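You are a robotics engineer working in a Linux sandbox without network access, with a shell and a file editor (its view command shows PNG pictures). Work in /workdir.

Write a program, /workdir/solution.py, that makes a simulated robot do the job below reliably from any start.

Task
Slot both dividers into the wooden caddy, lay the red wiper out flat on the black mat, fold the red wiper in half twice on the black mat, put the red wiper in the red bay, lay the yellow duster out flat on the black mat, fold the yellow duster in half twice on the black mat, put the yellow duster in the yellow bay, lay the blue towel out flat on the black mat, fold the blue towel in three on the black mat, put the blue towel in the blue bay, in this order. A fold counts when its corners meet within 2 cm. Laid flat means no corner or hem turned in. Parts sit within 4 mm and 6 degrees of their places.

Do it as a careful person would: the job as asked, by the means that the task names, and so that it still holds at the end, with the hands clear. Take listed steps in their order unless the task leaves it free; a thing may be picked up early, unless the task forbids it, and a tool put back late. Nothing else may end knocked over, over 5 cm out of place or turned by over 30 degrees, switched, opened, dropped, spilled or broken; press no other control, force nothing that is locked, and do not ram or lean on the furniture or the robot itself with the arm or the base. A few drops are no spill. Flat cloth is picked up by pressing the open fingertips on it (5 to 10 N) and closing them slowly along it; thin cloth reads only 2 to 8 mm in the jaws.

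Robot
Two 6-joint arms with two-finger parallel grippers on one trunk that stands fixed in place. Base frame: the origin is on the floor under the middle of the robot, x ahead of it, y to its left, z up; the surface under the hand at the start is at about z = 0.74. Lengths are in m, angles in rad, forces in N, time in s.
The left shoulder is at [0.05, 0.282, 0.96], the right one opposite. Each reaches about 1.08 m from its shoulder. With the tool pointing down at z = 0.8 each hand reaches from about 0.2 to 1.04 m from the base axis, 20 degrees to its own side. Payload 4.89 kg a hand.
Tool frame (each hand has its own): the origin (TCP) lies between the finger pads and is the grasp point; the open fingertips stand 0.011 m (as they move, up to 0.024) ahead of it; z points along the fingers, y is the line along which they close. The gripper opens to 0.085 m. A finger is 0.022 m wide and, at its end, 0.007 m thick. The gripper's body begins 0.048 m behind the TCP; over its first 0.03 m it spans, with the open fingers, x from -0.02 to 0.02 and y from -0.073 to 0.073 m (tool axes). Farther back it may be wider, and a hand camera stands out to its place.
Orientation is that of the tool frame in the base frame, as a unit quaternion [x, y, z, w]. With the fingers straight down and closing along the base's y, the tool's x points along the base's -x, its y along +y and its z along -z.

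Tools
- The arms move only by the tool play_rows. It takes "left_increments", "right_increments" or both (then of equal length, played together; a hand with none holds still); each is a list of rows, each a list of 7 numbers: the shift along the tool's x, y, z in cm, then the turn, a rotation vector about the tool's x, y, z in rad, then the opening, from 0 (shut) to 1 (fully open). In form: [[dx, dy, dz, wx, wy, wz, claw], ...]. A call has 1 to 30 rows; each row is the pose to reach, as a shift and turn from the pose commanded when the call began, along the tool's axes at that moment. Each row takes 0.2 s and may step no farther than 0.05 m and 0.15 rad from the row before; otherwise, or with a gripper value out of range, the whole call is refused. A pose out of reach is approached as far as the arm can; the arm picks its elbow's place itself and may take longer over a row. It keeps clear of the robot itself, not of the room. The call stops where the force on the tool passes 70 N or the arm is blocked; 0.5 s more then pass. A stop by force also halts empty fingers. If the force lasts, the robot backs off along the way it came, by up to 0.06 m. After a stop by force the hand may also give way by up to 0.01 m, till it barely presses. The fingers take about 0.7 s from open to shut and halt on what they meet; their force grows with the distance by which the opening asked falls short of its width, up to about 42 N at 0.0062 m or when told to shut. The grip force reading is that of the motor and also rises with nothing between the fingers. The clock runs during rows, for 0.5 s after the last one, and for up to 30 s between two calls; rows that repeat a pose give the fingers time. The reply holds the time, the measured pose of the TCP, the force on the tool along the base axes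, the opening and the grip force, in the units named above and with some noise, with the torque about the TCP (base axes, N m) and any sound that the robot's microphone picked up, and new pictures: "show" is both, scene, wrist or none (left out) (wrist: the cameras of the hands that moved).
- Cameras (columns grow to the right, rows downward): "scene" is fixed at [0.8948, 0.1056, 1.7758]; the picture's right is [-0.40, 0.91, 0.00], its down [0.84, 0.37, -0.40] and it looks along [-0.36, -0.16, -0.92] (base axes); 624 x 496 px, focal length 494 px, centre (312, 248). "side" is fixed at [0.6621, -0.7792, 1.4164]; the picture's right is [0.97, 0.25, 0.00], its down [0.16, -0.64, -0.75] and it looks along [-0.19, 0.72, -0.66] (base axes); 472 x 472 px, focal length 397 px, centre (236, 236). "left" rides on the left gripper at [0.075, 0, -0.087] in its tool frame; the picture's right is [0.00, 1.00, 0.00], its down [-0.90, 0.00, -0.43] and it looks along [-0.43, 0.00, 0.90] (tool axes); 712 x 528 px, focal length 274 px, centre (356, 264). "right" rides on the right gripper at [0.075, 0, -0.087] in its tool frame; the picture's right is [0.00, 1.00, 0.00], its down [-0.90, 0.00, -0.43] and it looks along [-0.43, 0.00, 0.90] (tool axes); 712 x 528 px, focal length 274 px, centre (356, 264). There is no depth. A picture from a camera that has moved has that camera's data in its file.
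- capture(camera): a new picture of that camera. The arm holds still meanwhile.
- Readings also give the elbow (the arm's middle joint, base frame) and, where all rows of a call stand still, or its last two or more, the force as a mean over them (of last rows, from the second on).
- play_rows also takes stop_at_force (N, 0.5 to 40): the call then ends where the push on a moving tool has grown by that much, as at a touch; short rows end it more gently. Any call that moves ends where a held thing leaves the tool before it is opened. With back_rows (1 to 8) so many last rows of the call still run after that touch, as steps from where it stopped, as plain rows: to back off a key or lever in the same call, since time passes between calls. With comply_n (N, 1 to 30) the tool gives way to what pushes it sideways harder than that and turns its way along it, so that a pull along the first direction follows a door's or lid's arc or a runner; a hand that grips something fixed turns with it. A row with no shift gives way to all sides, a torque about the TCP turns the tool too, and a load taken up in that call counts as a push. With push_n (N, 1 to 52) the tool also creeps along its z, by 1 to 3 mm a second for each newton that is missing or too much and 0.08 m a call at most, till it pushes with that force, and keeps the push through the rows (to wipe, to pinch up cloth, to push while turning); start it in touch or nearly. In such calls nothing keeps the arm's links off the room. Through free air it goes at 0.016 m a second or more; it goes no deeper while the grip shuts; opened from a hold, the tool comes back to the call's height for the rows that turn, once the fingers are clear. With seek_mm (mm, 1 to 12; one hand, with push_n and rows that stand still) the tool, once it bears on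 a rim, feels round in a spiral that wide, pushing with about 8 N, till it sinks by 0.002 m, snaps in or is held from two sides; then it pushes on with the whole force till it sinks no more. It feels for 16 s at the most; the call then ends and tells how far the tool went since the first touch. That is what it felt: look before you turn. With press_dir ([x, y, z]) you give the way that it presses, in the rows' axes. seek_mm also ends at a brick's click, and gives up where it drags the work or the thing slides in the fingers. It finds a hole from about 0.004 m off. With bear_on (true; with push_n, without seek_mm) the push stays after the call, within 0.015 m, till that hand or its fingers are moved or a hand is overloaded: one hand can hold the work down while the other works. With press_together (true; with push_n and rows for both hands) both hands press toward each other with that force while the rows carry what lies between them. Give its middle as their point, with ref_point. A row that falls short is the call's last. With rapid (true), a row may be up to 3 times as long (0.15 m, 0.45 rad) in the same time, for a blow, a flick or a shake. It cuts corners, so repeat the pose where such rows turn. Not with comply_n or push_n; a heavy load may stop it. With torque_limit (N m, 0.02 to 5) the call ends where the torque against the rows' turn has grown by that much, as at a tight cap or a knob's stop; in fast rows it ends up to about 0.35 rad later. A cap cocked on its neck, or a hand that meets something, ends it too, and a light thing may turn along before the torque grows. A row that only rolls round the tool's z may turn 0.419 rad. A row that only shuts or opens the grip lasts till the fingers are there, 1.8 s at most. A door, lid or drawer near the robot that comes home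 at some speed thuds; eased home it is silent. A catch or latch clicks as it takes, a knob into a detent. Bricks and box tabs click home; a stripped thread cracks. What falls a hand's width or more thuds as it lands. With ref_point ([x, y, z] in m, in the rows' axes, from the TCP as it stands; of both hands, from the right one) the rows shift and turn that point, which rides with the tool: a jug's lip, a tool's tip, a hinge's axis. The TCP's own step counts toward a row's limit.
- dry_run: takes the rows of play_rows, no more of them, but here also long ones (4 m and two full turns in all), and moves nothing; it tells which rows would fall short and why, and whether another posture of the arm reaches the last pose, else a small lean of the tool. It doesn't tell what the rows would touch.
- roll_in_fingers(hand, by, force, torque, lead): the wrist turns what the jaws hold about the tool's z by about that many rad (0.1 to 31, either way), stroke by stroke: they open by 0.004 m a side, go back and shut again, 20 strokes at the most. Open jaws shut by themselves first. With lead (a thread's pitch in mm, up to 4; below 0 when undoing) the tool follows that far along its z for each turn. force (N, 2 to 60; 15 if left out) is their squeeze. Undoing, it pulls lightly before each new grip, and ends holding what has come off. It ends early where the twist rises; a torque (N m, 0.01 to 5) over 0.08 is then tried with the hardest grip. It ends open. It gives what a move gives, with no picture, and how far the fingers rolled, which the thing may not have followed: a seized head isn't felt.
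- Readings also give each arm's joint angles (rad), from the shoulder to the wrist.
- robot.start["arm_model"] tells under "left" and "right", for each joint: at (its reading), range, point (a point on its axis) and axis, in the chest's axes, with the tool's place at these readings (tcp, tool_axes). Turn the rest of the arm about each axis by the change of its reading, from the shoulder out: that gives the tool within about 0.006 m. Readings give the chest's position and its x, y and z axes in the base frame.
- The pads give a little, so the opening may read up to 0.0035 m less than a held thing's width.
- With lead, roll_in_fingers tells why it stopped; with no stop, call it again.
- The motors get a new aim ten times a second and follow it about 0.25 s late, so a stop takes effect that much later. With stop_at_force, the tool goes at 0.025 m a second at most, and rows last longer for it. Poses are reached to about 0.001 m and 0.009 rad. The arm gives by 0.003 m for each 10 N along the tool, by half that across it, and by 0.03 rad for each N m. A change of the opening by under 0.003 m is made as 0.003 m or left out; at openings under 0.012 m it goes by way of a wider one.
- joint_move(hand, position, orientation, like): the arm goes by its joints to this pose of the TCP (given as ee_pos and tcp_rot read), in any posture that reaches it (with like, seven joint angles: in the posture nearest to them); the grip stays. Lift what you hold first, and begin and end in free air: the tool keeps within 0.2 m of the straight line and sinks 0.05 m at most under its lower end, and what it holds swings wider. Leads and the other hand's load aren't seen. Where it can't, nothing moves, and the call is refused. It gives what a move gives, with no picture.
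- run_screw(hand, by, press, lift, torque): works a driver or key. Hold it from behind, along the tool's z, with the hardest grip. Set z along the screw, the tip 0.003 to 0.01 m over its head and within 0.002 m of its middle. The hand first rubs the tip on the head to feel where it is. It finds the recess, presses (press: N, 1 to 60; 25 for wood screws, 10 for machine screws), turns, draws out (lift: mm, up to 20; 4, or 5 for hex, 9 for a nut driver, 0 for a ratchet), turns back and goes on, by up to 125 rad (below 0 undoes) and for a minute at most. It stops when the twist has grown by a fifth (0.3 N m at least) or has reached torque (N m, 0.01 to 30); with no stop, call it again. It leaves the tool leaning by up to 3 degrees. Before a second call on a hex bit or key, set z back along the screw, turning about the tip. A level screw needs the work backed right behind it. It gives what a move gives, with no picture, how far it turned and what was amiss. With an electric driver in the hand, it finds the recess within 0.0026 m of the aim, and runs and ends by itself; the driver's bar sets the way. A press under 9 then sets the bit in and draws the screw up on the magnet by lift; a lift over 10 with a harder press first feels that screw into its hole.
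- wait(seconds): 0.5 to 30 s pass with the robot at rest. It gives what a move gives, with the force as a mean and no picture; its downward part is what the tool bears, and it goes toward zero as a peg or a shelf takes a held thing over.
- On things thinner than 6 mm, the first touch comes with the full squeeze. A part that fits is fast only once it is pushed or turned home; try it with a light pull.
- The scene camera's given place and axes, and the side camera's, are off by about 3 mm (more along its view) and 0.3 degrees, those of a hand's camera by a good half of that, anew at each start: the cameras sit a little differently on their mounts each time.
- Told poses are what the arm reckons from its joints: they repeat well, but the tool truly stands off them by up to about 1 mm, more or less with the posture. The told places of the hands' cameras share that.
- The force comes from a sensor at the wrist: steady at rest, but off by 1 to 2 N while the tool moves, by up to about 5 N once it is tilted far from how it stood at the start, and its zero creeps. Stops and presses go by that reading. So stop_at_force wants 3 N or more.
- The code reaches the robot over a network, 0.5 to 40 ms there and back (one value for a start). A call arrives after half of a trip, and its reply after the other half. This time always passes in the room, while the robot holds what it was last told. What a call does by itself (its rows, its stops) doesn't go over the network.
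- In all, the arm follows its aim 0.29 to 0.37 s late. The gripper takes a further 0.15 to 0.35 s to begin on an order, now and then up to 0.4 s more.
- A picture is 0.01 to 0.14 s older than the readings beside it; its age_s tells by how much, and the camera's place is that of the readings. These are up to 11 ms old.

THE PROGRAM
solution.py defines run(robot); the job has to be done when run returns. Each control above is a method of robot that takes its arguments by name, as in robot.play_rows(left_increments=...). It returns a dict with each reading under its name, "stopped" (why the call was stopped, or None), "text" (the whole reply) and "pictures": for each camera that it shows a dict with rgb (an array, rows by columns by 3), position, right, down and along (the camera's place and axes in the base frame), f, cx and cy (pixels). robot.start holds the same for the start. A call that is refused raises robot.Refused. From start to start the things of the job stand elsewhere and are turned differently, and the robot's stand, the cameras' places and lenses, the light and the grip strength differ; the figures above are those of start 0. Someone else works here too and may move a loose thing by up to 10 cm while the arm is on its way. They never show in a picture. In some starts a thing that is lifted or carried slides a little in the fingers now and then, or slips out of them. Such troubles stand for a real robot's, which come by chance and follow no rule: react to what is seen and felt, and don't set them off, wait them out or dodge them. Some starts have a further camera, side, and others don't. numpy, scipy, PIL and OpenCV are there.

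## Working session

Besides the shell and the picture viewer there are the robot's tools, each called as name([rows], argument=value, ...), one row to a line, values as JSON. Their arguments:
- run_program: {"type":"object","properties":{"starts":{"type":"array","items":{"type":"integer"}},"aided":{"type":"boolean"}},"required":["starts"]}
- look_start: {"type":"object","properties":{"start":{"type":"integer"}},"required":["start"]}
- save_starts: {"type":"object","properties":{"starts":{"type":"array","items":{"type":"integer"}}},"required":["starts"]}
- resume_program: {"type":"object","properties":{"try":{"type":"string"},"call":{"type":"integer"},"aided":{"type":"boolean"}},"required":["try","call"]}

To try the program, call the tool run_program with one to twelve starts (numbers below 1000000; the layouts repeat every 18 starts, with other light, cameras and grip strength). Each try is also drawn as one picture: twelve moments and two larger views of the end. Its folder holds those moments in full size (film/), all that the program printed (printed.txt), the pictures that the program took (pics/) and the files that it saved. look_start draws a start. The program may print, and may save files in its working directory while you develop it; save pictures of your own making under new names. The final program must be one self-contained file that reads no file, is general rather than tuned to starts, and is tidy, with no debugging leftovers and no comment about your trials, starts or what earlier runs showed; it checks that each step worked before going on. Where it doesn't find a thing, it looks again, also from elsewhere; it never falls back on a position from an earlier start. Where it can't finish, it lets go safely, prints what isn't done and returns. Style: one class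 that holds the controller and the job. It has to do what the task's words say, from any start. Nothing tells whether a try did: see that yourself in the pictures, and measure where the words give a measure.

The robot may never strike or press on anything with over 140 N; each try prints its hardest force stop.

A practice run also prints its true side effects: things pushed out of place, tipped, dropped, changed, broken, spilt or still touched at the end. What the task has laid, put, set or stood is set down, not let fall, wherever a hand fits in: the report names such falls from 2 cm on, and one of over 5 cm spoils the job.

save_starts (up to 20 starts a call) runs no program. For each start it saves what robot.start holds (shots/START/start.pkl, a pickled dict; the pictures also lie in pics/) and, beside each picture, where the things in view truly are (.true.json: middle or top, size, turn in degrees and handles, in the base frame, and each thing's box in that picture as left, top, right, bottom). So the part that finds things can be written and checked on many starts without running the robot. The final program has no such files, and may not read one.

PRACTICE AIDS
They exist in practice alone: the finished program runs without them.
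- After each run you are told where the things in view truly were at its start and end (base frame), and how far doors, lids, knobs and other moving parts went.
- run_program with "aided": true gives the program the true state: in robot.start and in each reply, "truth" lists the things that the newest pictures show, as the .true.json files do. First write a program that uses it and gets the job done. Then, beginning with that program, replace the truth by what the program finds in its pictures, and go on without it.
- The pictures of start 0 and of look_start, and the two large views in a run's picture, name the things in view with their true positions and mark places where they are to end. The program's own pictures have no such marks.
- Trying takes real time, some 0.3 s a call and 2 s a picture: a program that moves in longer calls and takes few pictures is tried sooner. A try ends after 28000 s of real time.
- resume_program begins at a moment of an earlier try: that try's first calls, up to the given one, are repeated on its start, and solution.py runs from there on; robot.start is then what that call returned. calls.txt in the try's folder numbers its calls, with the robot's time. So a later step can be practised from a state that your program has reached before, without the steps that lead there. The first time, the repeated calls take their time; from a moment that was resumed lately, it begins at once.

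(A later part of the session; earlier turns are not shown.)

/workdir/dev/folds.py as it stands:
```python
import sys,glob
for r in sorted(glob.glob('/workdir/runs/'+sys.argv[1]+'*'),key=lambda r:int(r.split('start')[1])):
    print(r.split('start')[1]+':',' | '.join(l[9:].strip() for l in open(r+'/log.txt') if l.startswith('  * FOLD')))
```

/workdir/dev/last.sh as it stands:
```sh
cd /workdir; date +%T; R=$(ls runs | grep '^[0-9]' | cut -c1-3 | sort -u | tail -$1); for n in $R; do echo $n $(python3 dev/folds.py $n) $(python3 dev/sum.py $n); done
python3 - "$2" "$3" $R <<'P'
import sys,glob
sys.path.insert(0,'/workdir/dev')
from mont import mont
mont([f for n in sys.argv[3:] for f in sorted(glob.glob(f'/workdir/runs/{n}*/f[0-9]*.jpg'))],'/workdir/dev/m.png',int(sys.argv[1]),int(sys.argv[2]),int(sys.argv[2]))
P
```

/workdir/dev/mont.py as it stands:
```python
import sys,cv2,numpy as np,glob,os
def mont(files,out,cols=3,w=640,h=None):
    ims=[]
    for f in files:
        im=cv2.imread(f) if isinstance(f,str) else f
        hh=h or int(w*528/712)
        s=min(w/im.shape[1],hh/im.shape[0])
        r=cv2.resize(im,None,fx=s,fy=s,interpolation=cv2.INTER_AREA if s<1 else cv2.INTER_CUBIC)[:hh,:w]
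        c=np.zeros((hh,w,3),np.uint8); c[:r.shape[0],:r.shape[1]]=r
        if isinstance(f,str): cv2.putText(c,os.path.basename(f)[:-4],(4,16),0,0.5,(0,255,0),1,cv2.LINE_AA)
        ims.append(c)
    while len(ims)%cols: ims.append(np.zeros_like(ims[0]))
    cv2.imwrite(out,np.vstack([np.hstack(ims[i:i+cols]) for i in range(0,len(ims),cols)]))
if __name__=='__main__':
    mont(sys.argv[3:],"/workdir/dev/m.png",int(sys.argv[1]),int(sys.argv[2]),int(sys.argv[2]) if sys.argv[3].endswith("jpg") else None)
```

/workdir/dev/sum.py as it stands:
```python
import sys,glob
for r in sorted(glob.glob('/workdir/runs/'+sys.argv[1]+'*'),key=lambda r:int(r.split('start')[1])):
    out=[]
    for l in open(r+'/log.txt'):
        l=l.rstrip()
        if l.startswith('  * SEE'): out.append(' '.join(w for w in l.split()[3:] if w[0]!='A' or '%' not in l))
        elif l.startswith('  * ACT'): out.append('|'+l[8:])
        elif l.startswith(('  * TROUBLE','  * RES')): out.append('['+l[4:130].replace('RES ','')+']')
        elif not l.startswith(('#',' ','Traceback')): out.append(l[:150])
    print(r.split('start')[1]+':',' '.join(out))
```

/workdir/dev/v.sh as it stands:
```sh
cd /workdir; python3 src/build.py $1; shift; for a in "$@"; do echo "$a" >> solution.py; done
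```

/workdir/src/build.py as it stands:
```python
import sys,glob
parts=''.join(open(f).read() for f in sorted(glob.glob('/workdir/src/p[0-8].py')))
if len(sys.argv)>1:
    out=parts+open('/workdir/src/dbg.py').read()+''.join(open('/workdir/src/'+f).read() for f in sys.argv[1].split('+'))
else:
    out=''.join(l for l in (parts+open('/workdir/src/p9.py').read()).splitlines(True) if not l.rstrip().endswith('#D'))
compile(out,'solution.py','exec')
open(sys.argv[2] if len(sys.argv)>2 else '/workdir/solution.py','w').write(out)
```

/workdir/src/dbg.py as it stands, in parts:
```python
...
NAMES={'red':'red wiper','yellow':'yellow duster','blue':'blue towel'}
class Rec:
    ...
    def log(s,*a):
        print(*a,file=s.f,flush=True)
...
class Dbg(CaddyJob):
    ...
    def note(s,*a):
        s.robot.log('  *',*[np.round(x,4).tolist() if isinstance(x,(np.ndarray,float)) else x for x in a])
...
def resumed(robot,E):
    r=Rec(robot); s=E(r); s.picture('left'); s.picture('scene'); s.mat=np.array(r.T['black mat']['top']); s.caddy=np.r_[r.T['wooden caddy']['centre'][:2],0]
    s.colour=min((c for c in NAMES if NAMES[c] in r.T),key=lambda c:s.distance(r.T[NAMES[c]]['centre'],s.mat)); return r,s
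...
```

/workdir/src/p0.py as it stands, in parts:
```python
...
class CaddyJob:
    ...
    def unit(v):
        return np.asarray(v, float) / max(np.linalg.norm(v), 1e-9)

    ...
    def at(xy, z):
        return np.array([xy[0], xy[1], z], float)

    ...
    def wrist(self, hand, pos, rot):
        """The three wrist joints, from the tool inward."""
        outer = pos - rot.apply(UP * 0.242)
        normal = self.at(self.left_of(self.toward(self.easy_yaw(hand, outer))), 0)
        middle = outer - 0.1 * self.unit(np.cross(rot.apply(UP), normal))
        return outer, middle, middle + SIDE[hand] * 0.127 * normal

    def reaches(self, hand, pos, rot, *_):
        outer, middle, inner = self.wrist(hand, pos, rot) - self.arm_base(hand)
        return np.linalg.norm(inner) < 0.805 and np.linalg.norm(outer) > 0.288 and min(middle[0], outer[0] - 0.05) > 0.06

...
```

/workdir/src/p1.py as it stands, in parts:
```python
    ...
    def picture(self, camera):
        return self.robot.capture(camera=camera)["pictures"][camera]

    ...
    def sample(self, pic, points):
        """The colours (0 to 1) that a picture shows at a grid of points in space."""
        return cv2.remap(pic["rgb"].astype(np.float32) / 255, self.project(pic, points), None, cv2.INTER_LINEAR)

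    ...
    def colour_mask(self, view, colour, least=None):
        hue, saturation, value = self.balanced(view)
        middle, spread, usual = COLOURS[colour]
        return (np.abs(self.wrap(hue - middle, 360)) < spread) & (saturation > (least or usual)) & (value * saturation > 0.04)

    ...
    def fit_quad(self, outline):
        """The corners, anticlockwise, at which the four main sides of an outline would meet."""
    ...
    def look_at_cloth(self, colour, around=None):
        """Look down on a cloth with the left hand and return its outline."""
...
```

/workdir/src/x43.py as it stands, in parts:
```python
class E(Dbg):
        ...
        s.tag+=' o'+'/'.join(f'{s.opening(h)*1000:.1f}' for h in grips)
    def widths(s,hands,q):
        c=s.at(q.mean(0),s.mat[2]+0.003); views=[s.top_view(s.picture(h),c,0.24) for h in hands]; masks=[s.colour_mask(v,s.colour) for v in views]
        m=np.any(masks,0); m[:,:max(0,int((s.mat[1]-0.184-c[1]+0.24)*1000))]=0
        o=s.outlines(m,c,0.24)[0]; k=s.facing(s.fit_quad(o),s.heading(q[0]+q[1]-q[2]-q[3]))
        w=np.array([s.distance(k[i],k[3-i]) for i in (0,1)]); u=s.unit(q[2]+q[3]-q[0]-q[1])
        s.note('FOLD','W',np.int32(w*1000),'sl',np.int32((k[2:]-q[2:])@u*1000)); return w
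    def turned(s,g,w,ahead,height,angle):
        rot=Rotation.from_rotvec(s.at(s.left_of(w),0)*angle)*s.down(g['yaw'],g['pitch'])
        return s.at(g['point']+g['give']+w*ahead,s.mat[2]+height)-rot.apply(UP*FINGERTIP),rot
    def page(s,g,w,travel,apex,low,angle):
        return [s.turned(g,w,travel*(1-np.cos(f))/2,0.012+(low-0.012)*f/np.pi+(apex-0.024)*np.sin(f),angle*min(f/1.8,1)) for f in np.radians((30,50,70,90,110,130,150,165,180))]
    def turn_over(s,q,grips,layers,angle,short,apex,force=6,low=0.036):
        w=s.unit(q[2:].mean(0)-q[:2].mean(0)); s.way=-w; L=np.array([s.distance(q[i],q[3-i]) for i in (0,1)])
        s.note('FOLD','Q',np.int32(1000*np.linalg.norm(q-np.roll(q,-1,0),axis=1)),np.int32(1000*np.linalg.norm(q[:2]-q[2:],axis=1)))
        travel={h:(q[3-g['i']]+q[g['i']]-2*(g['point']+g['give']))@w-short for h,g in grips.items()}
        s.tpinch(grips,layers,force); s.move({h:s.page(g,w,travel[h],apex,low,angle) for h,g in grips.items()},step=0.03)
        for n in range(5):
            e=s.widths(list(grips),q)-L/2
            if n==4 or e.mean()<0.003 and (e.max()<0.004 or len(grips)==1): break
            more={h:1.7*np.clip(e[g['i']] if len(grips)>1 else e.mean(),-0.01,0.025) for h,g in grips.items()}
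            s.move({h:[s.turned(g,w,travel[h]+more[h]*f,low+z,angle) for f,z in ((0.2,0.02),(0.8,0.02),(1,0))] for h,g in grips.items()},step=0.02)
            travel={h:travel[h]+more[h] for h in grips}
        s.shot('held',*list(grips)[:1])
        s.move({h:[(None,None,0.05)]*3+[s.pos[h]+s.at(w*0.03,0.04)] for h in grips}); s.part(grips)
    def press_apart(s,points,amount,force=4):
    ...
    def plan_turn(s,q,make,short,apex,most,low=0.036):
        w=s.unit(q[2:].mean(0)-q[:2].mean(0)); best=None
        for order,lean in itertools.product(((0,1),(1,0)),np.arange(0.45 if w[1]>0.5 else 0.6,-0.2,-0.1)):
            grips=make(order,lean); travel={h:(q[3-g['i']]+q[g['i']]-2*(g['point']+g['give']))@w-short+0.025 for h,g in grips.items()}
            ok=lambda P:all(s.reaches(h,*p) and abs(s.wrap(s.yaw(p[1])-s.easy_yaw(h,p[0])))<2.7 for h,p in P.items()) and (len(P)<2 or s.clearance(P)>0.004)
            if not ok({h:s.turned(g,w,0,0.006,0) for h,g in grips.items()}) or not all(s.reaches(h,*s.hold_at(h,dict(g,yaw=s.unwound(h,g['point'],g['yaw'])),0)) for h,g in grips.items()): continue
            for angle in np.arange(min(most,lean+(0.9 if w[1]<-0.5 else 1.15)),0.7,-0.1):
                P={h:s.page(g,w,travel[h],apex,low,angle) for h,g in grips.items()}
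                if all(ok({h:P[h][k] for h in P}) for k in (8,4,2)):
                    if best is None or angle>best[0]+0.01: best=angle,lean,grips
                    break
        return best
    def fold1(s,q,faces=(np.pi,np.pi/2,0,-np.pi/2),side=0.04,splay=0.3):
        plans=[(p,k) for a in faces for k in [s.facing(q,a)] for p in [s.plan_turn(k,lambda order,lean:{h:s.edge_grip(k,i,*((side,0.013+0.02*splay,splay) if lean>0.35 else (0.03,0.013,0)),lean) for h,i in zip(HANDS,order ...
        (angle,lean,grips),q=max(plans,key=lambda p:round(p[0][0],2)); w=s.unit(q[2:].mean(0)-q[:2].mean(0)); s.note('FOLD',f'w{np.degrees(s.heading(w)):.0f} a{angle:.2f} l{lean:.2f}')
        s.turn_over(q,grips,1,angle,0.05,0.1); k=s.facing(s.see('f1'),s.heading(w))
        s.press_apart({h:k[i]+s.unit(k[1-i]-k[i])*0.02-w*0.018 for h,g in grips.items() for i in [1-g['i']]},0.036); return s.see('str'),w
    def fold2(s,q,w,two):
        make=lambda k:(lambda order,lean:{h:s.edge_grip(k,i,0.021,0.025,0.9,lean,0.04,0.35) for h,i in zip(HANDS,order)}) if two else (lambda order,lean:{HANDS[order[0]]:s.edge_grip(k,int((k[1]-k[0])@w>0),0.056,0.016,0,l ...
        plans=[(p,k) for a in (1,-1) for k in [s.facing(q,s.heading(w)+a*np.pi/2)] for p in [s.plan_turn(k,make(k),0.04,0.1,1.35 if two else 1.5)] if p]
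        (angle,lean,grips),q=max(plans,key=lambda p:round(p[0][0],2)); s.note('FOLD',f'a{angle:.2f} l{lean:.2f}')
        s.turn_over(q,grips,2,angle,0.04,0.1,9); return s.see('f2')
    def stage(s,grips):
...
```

View /workdir/dev/m.png

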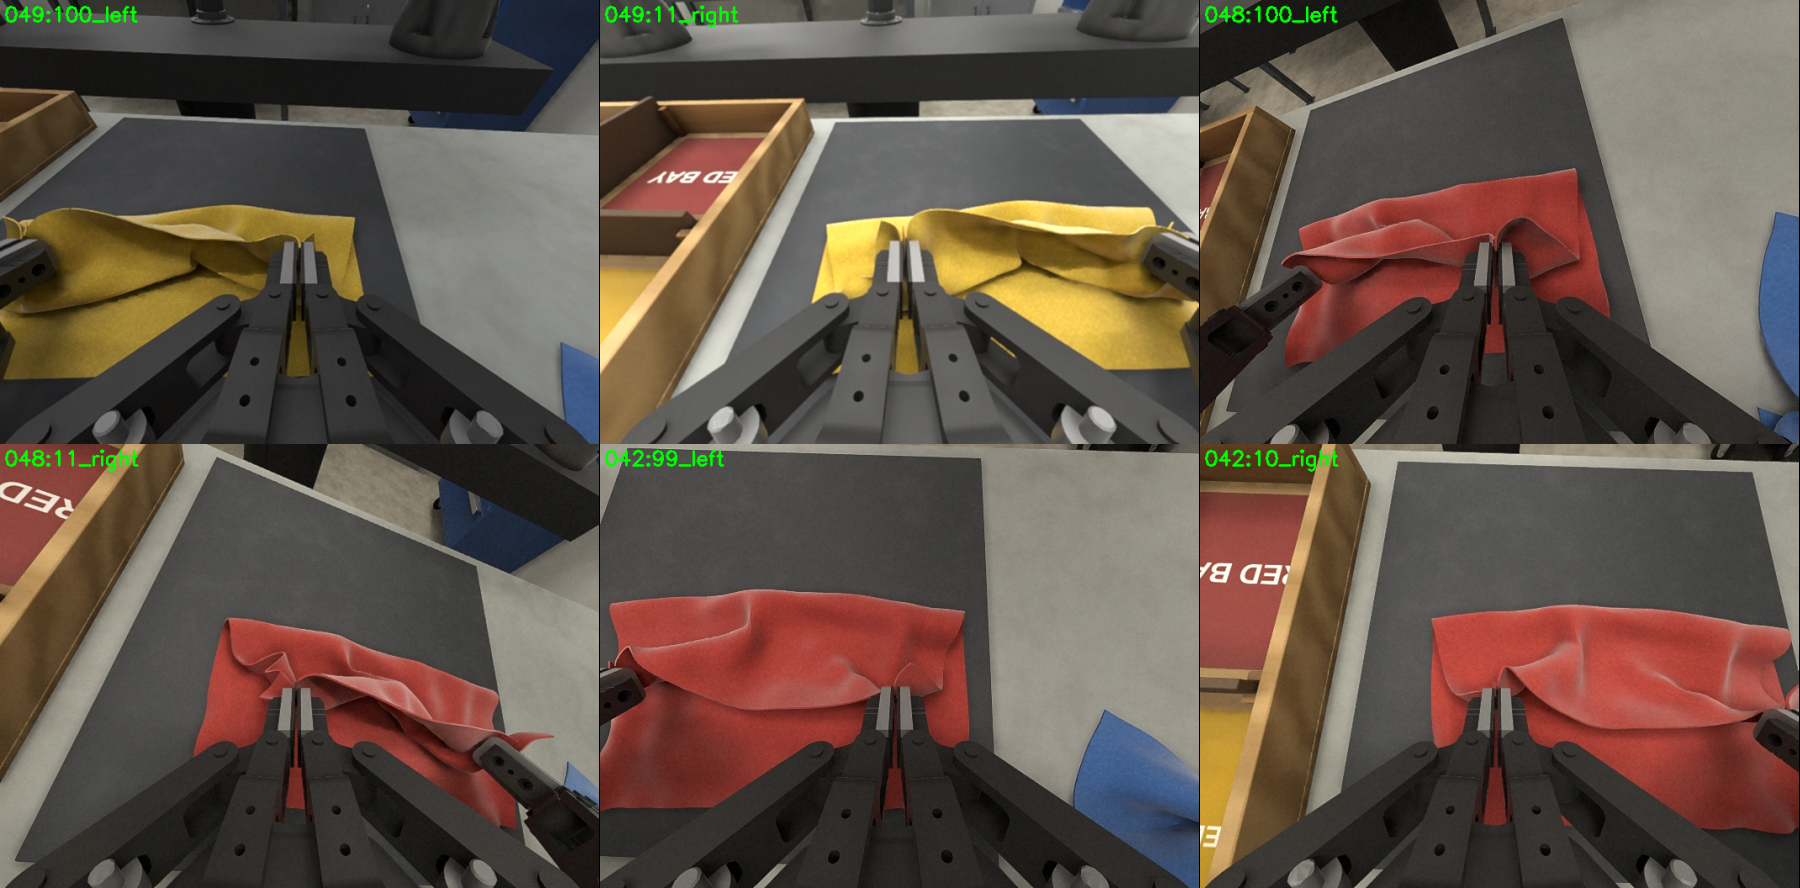

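```bash
cd /workdir
python3 - <<'E'
f='/workdir/src/x43.py'; s=open(f).read()
a=s.index('    def widths'); b=s.index('    def turned')
s=s[:a]+'''    def widths(s,hands,q):
        pics=[s.picture(h) for h in hands]; w=s.unit(q[2]+q[3]-q[0]-q[1]); ends=[]
        grid=np.linspace(q[0],q[1],60)[:,None]+np.arange(0,0.33,0.001)[:,None]*w
        for z,way in ((0.006,-1),(0.002,1)):
            pts=np.dstack([grid,np.full(grid.shape[:2],s.mat[2]+z)])
            m=np.any([s.colour_mask(s.sample(p,pts),s.colour) for p in pics],0)&(grid[...,1]>s.mat[1]-0.184)
            lab=ndimage.label(ndimage.binary_opening(m,np.ones((2,4))))[0]; m=lab==1+np.bincount(lab.ravel())[1:].argmax()
            e=np.where(m,way*np.arange(m.shape[1]),np.nan); e=np.array([np.nanmax(c) if k.any() else np.nan for c,k in zip(e,m)])
            ends.append([way*np.nanpercentile(part,50 if way<0 else 80)/1000 for part in (e[1:18],e[-18:-1])])
        wd=np.subtract(ends[1],ends[0]); s.note('FOLD','W',np.int32(wd*1000),'sl',np.int32((ends[1]-(q[[3,2]]-q[:2])@w)*1000)); return wd
'''+s[b:]
a=s.index('    def page'); b=s.index('    def turn_over')
s=s[:a]+'''    def page(s,g,w,travel,apex,low,angle):
        return [s.turned(g,w,x,z,angle*f) for x,z,f in ((0.008,0.028,0.35),(0.025,0.05,0.7),(0.055,apex-0.012,1),(0.085,apex,1),(travel-0.025,low+0.008,1),(travel,low,1))]
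'''+s[b:]
s=s.replace("for k in (8,4,2)","for k in (5,3,1)").replace("((0.2,0.02),(0.8,0.02),(1,0))","((-0.5,0.012*n),(0.3,0),(1,0))[2*(n==0):]")
s=s.replace("np.clip(e[g['i']] if len(grips)>1 else e.mean(),-0.01,0.025)","np.clip(e.mean()+np.clip(e[g['i']]-e.mean(),-0.004,0.004)*(len(grips)>1),0,0.02)")
s=s.replace("*((side,0.013+0.02*splay,splay) if lean>0.35 else (0.03,0.013,0)),lean)","0.029,0.014 if lean>0.08 else 0.003,0,lean)").replace("low=0.036","low=0.03")
s=s.replace("},0.05,0.1,1.3)","},0.06,0.09,1.4)").replace("angle,0.05,0.1)","angle,0.07,0.09)").replace("angle,0.04,0.1,9)","angle,0.06,0.1,9)")
s=s.replace("ok=lambda P:all(s.reaches(h,*p) and","ok=lambda P:all(s.reaches(h,*p) and s.wrist(h,*p)[1][2]>0.885 and")
s=s.replace("[s.pos[h]+s.at(w*0.03,0.04)]","[s.pos[h]+s.at(w*0.015,0.04)]")
open(f,'w').write(s)
E
cat > src/e43.py <<'E'
def run(robot):
    r,s=resumed(robot,E)
    try:
        q,w=s.fold1(s.fit_quad(s.look_at_cloth(s.colour)),F); T=np.array(r.T[NAMES[s.colour]]['own_corners']); D=np.sort(np.linalg.norm(T[:,None]-T,axis=2),axis=1)
        if D[:,1].max()<0.035: s.fold2(q,w,V)
    except Exception: r.log(traceback.format_exc())
E
sh dev/v.sh x43.py+e43.py "V=1" "F=[np.pi]"
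```

```text
(no output)
```

resume_program(try="030_start8", call=182, aided=true)

```text
start 8: the program ran to its end; ended at 340 s after 57 calls; force stops 0; side effects: none; picture: runs/050_start8/film.png
truly, at the start (base frame, m): long divider middle [0.869, -0.218, 0.772], turned -72.0 degrees; short divider middle [0.831, -0.231, 0.772], turned -72.0 degrees; red wiper middle [0.775, 0.136, 0.758], its own corners [[0.716, 0.223, 0.758], [0.71, 0.139, 0.742], [0.831, 0.101, 0.741], [0.793, 0.208, 0.741]], 24% lying open; black mat top [0.512, 0.125, 0.744], turned -90.0 degrees; red bay top [0.472, -0.155, 0.746], turned -90.0 degrees; yellow duster middle [0.973, 0.147, 0.753], its own corners [[0.956, 0.261, 0.741], [0.949, 0.17, 0.74], [0.94, 0.021, 0.741], [0.976, 0.175, 0.763]], 23% lying open; yellow bay top [0.662, -0.155, 0.746], turned -90.0 degrees; blue towel middle [0.685, 0.417, 0.757], its own corners [[0.704, 0.509, 0.741], [0.726, 0.397, 0.741], [0.666, 0.329, 0.741], [0.572, 0.373, 0.741]], 26% lying open; blue bay top [0.567, -0.31, 0.746], turned -90.0 degrees; long stitching lock middle [0.722, -0.59, 0.748], turned -90.0 degrees; short stitching lock middle [0.722, -0.54, 0.748], turned -96.0 degrees; medium stitching lock middle [0.722, -0.64, 0.748], turned -84.0 degrees; red scrap tray middle [0.727, 0.565, 0.756], turned -90.0 degrees
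truly, at the end (base frame, m): long divider middle [0.567, -0.241, 0.77], turned 0.0 degrees; short divider middle [0.567, -0.155, 0.77], turned 90.0 degrees; red wiper middle [0.583, 0.084, 0.752], its own corners [[0.648, 0.041, 0.752], [0.647, 0.1, 0.769], [0.671, 0.056, 0.749], [0.658, 0.057, 0.748]], 27% lying open; black mat top [0.512, 0.125, 0.744], turned -90.0 degrees; red bay top [0.472, -0.155, 0.746], turned -90.0 degrees; yellow duster middle [0.973, 0.147, 0.753], its own corners [[0.956, 0.261, 0.741], [0.949, 0.17, 0.74], [0.94, 0.021, 0.741], [0.976, 0.175, 0.763]], 23% lying open; yellow bay top [0.662, -0.155, 0.746], turned -90.0 degrees; blue towel middle [0.685, 0.417, 0.757], its own corners [[0.704, 0.509, 0.741], [0.726, 0.397, 0.741], [0.666, 0.329, 0.741], [0.572, 0.373, 0.741]], 26% lying open; blue bay top [0.567, -0.31, 0.746], turned -90.0 degrees; wooden caddy middle [0.567, -0.225, 0.762], turned -90.0 degrees; divider rest middle [0.849, -0.224, 0.752], turned -72.0 degrees; short stitching lock middle [0.722, -0.54, 0.748], turned -96.0 degrees
```

```bash
cd /workdir && sh dev/v.sh x43.py+e43.py "V=0" "F=[np.pi]"
```

```text
(no output)
```

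resume_program(try="030_start5", call=127, aided=true)

```text
start 5: the program ran to its end; ended at 237 s after 37 calls; force stops 1, the hardest at 70 N; side effects: none; picture: runs/051_start5/film.png
truly, at the start (base frame, m): long divider middle [0.761, -0.22, 0.772], turned -88.0 degrees; short divider middle [0.721, -0.221, 0.772], turned -88.0 degrees; red wiper middle [0.653, 0.142, 0.754], its own corners [[0.596, 0.221, 0.741], [0.612, 0.161, 0.741], [0.692, 0.138, 0.763], [0.605, 0.202, 0.748]], 25% lying open; black mat top [0.412, 0.125, 0.744], turned -90.0 degrees; red bay top [0.372, -0.155, 0.746], turned -90.0 degrees; yellow duster middle [0.87, 0.131, 0.754], its own corners [[0.867, 0.245, 0.743], [0.844, 0.157, 0.74], [0.877, -0.004, 0.741], [0.867, 0.17, 0.76]], 21% lying open; yellow bay top [0.562, -0.155, 0.746], turned -90.0 degrees; blue towel middle [0.619, 0.416, 0.759], its own corners [[0.63, 0.484, 0.744], [0.669, 0.4, 0.741], [0.603, 0.33, 0.741], [0.506, 0.376, 0.741]], 27% lying open; blue bay top [0.467, -0.31, 0.746], turned -90.0 degrees; divider rest middle [0.741, -0.221, 0.752], turned -88.0 degrees; wooden caddy middle [0.467, -0.225, 0.762], turned -90.0 degrees; red scrap tray middle [0.627, 0.565, 0.756], turned -90.0 degrees
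truly, at the end (base frame, m): long divider middle [0.468, -0.241, 0.77], turned -180.0 degrees; short divider middle [0.467, -0.155, 0.77], turned -90.0 degrees; red wiper middle [0.652, 0.142, 0.754], its own corners [[0.596, 0.221, 0.741], [0.612, 0.161, 0.741], [0.692, 0.138, 0.764], [0.605, 0.204, 0.747]], 25% lying open; black mat top [0.412, 0.125, 0.744], turned -90.0 degrees; red bay top [0.372, -0.156, 0.746], turned -90.0 degrees; yellow duster middle [0.488, 0.095, 0.751], its own corners [[0.55, -0.002, 0.746], [0.484, -0.021, 0.745], [0.576, 0.09, 0.747], [0.536, 0.247, 0.745]], 45% lying open; yellow bay top [0.562, -0.156, 0.746], turned -90.0 degrees; blue towel middle [0.619, 0.416, 0.759], its own corners [[0.63, 0.484, 0.744], [0.669, 0.4, 0.741], [0.603, 0.33, 0.741], [0.506, 0.376, 0.741]], 27% lying open; blue bay top [0.467, -0.311, 0.746], turned -90.0 degrees; wooden caddy middle [0.467, -0.225, 0.762], turned -90.0 degrees; divider rest middle [0.741, -0.221, 0.752], turned -88.0 degrees; short stitching lock middle [0.622, -0.54, 0.748], turned -96.0 degrees
```

```bash
cd /workdir && sh dev/last.sh 2 5 360 2>&1 | tail -4
```

```text
08:54:53
050 8: w2 a1.30 l0.50 | Q [256, 243, 253, 256] [354, 359] | W [146, 144] sl [-9, 2] | W [129, 127] sl [-8, 3] | W [126, 121] sl [-8, 4] | held o1.5/2.9 01:-63,-33 32:-49,40 h42 | f1 01:-18,-10 32:-14,19 h25 | str 01:-13,-2 32:-14,6 h16 | a1.05 l0.60 | Q [126, 265, 129, 255] [290, 289] | W [121, 146] sl [-28, -6] | W [121, 148] sl [-27, 6] | W [119, 134] sl [-24, 7] | held o2.4/3.5 -16,-16 -33,-13 26,22 24,8 =79 h44 | f2 22,-9 -37,-8 8,15 7,2 =61 h49 8: 95%
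051 5: w2 a1.25 l0.10 | Q [245, 247, 256, 247] [353, 350] | W [131, 124] sl [-12, -13] | W [119, 133] sl [-13, -5] | W [128, 129] sl [-6, -4] | W [123, 126] sl [-6, -3] | held! o2.1/2.3 01:81,-42 32:66,43 h47 | f1 01:59,20 32:-35,157 h36 | str 01:67,16 32:-34,158 h35 5: 95%
```

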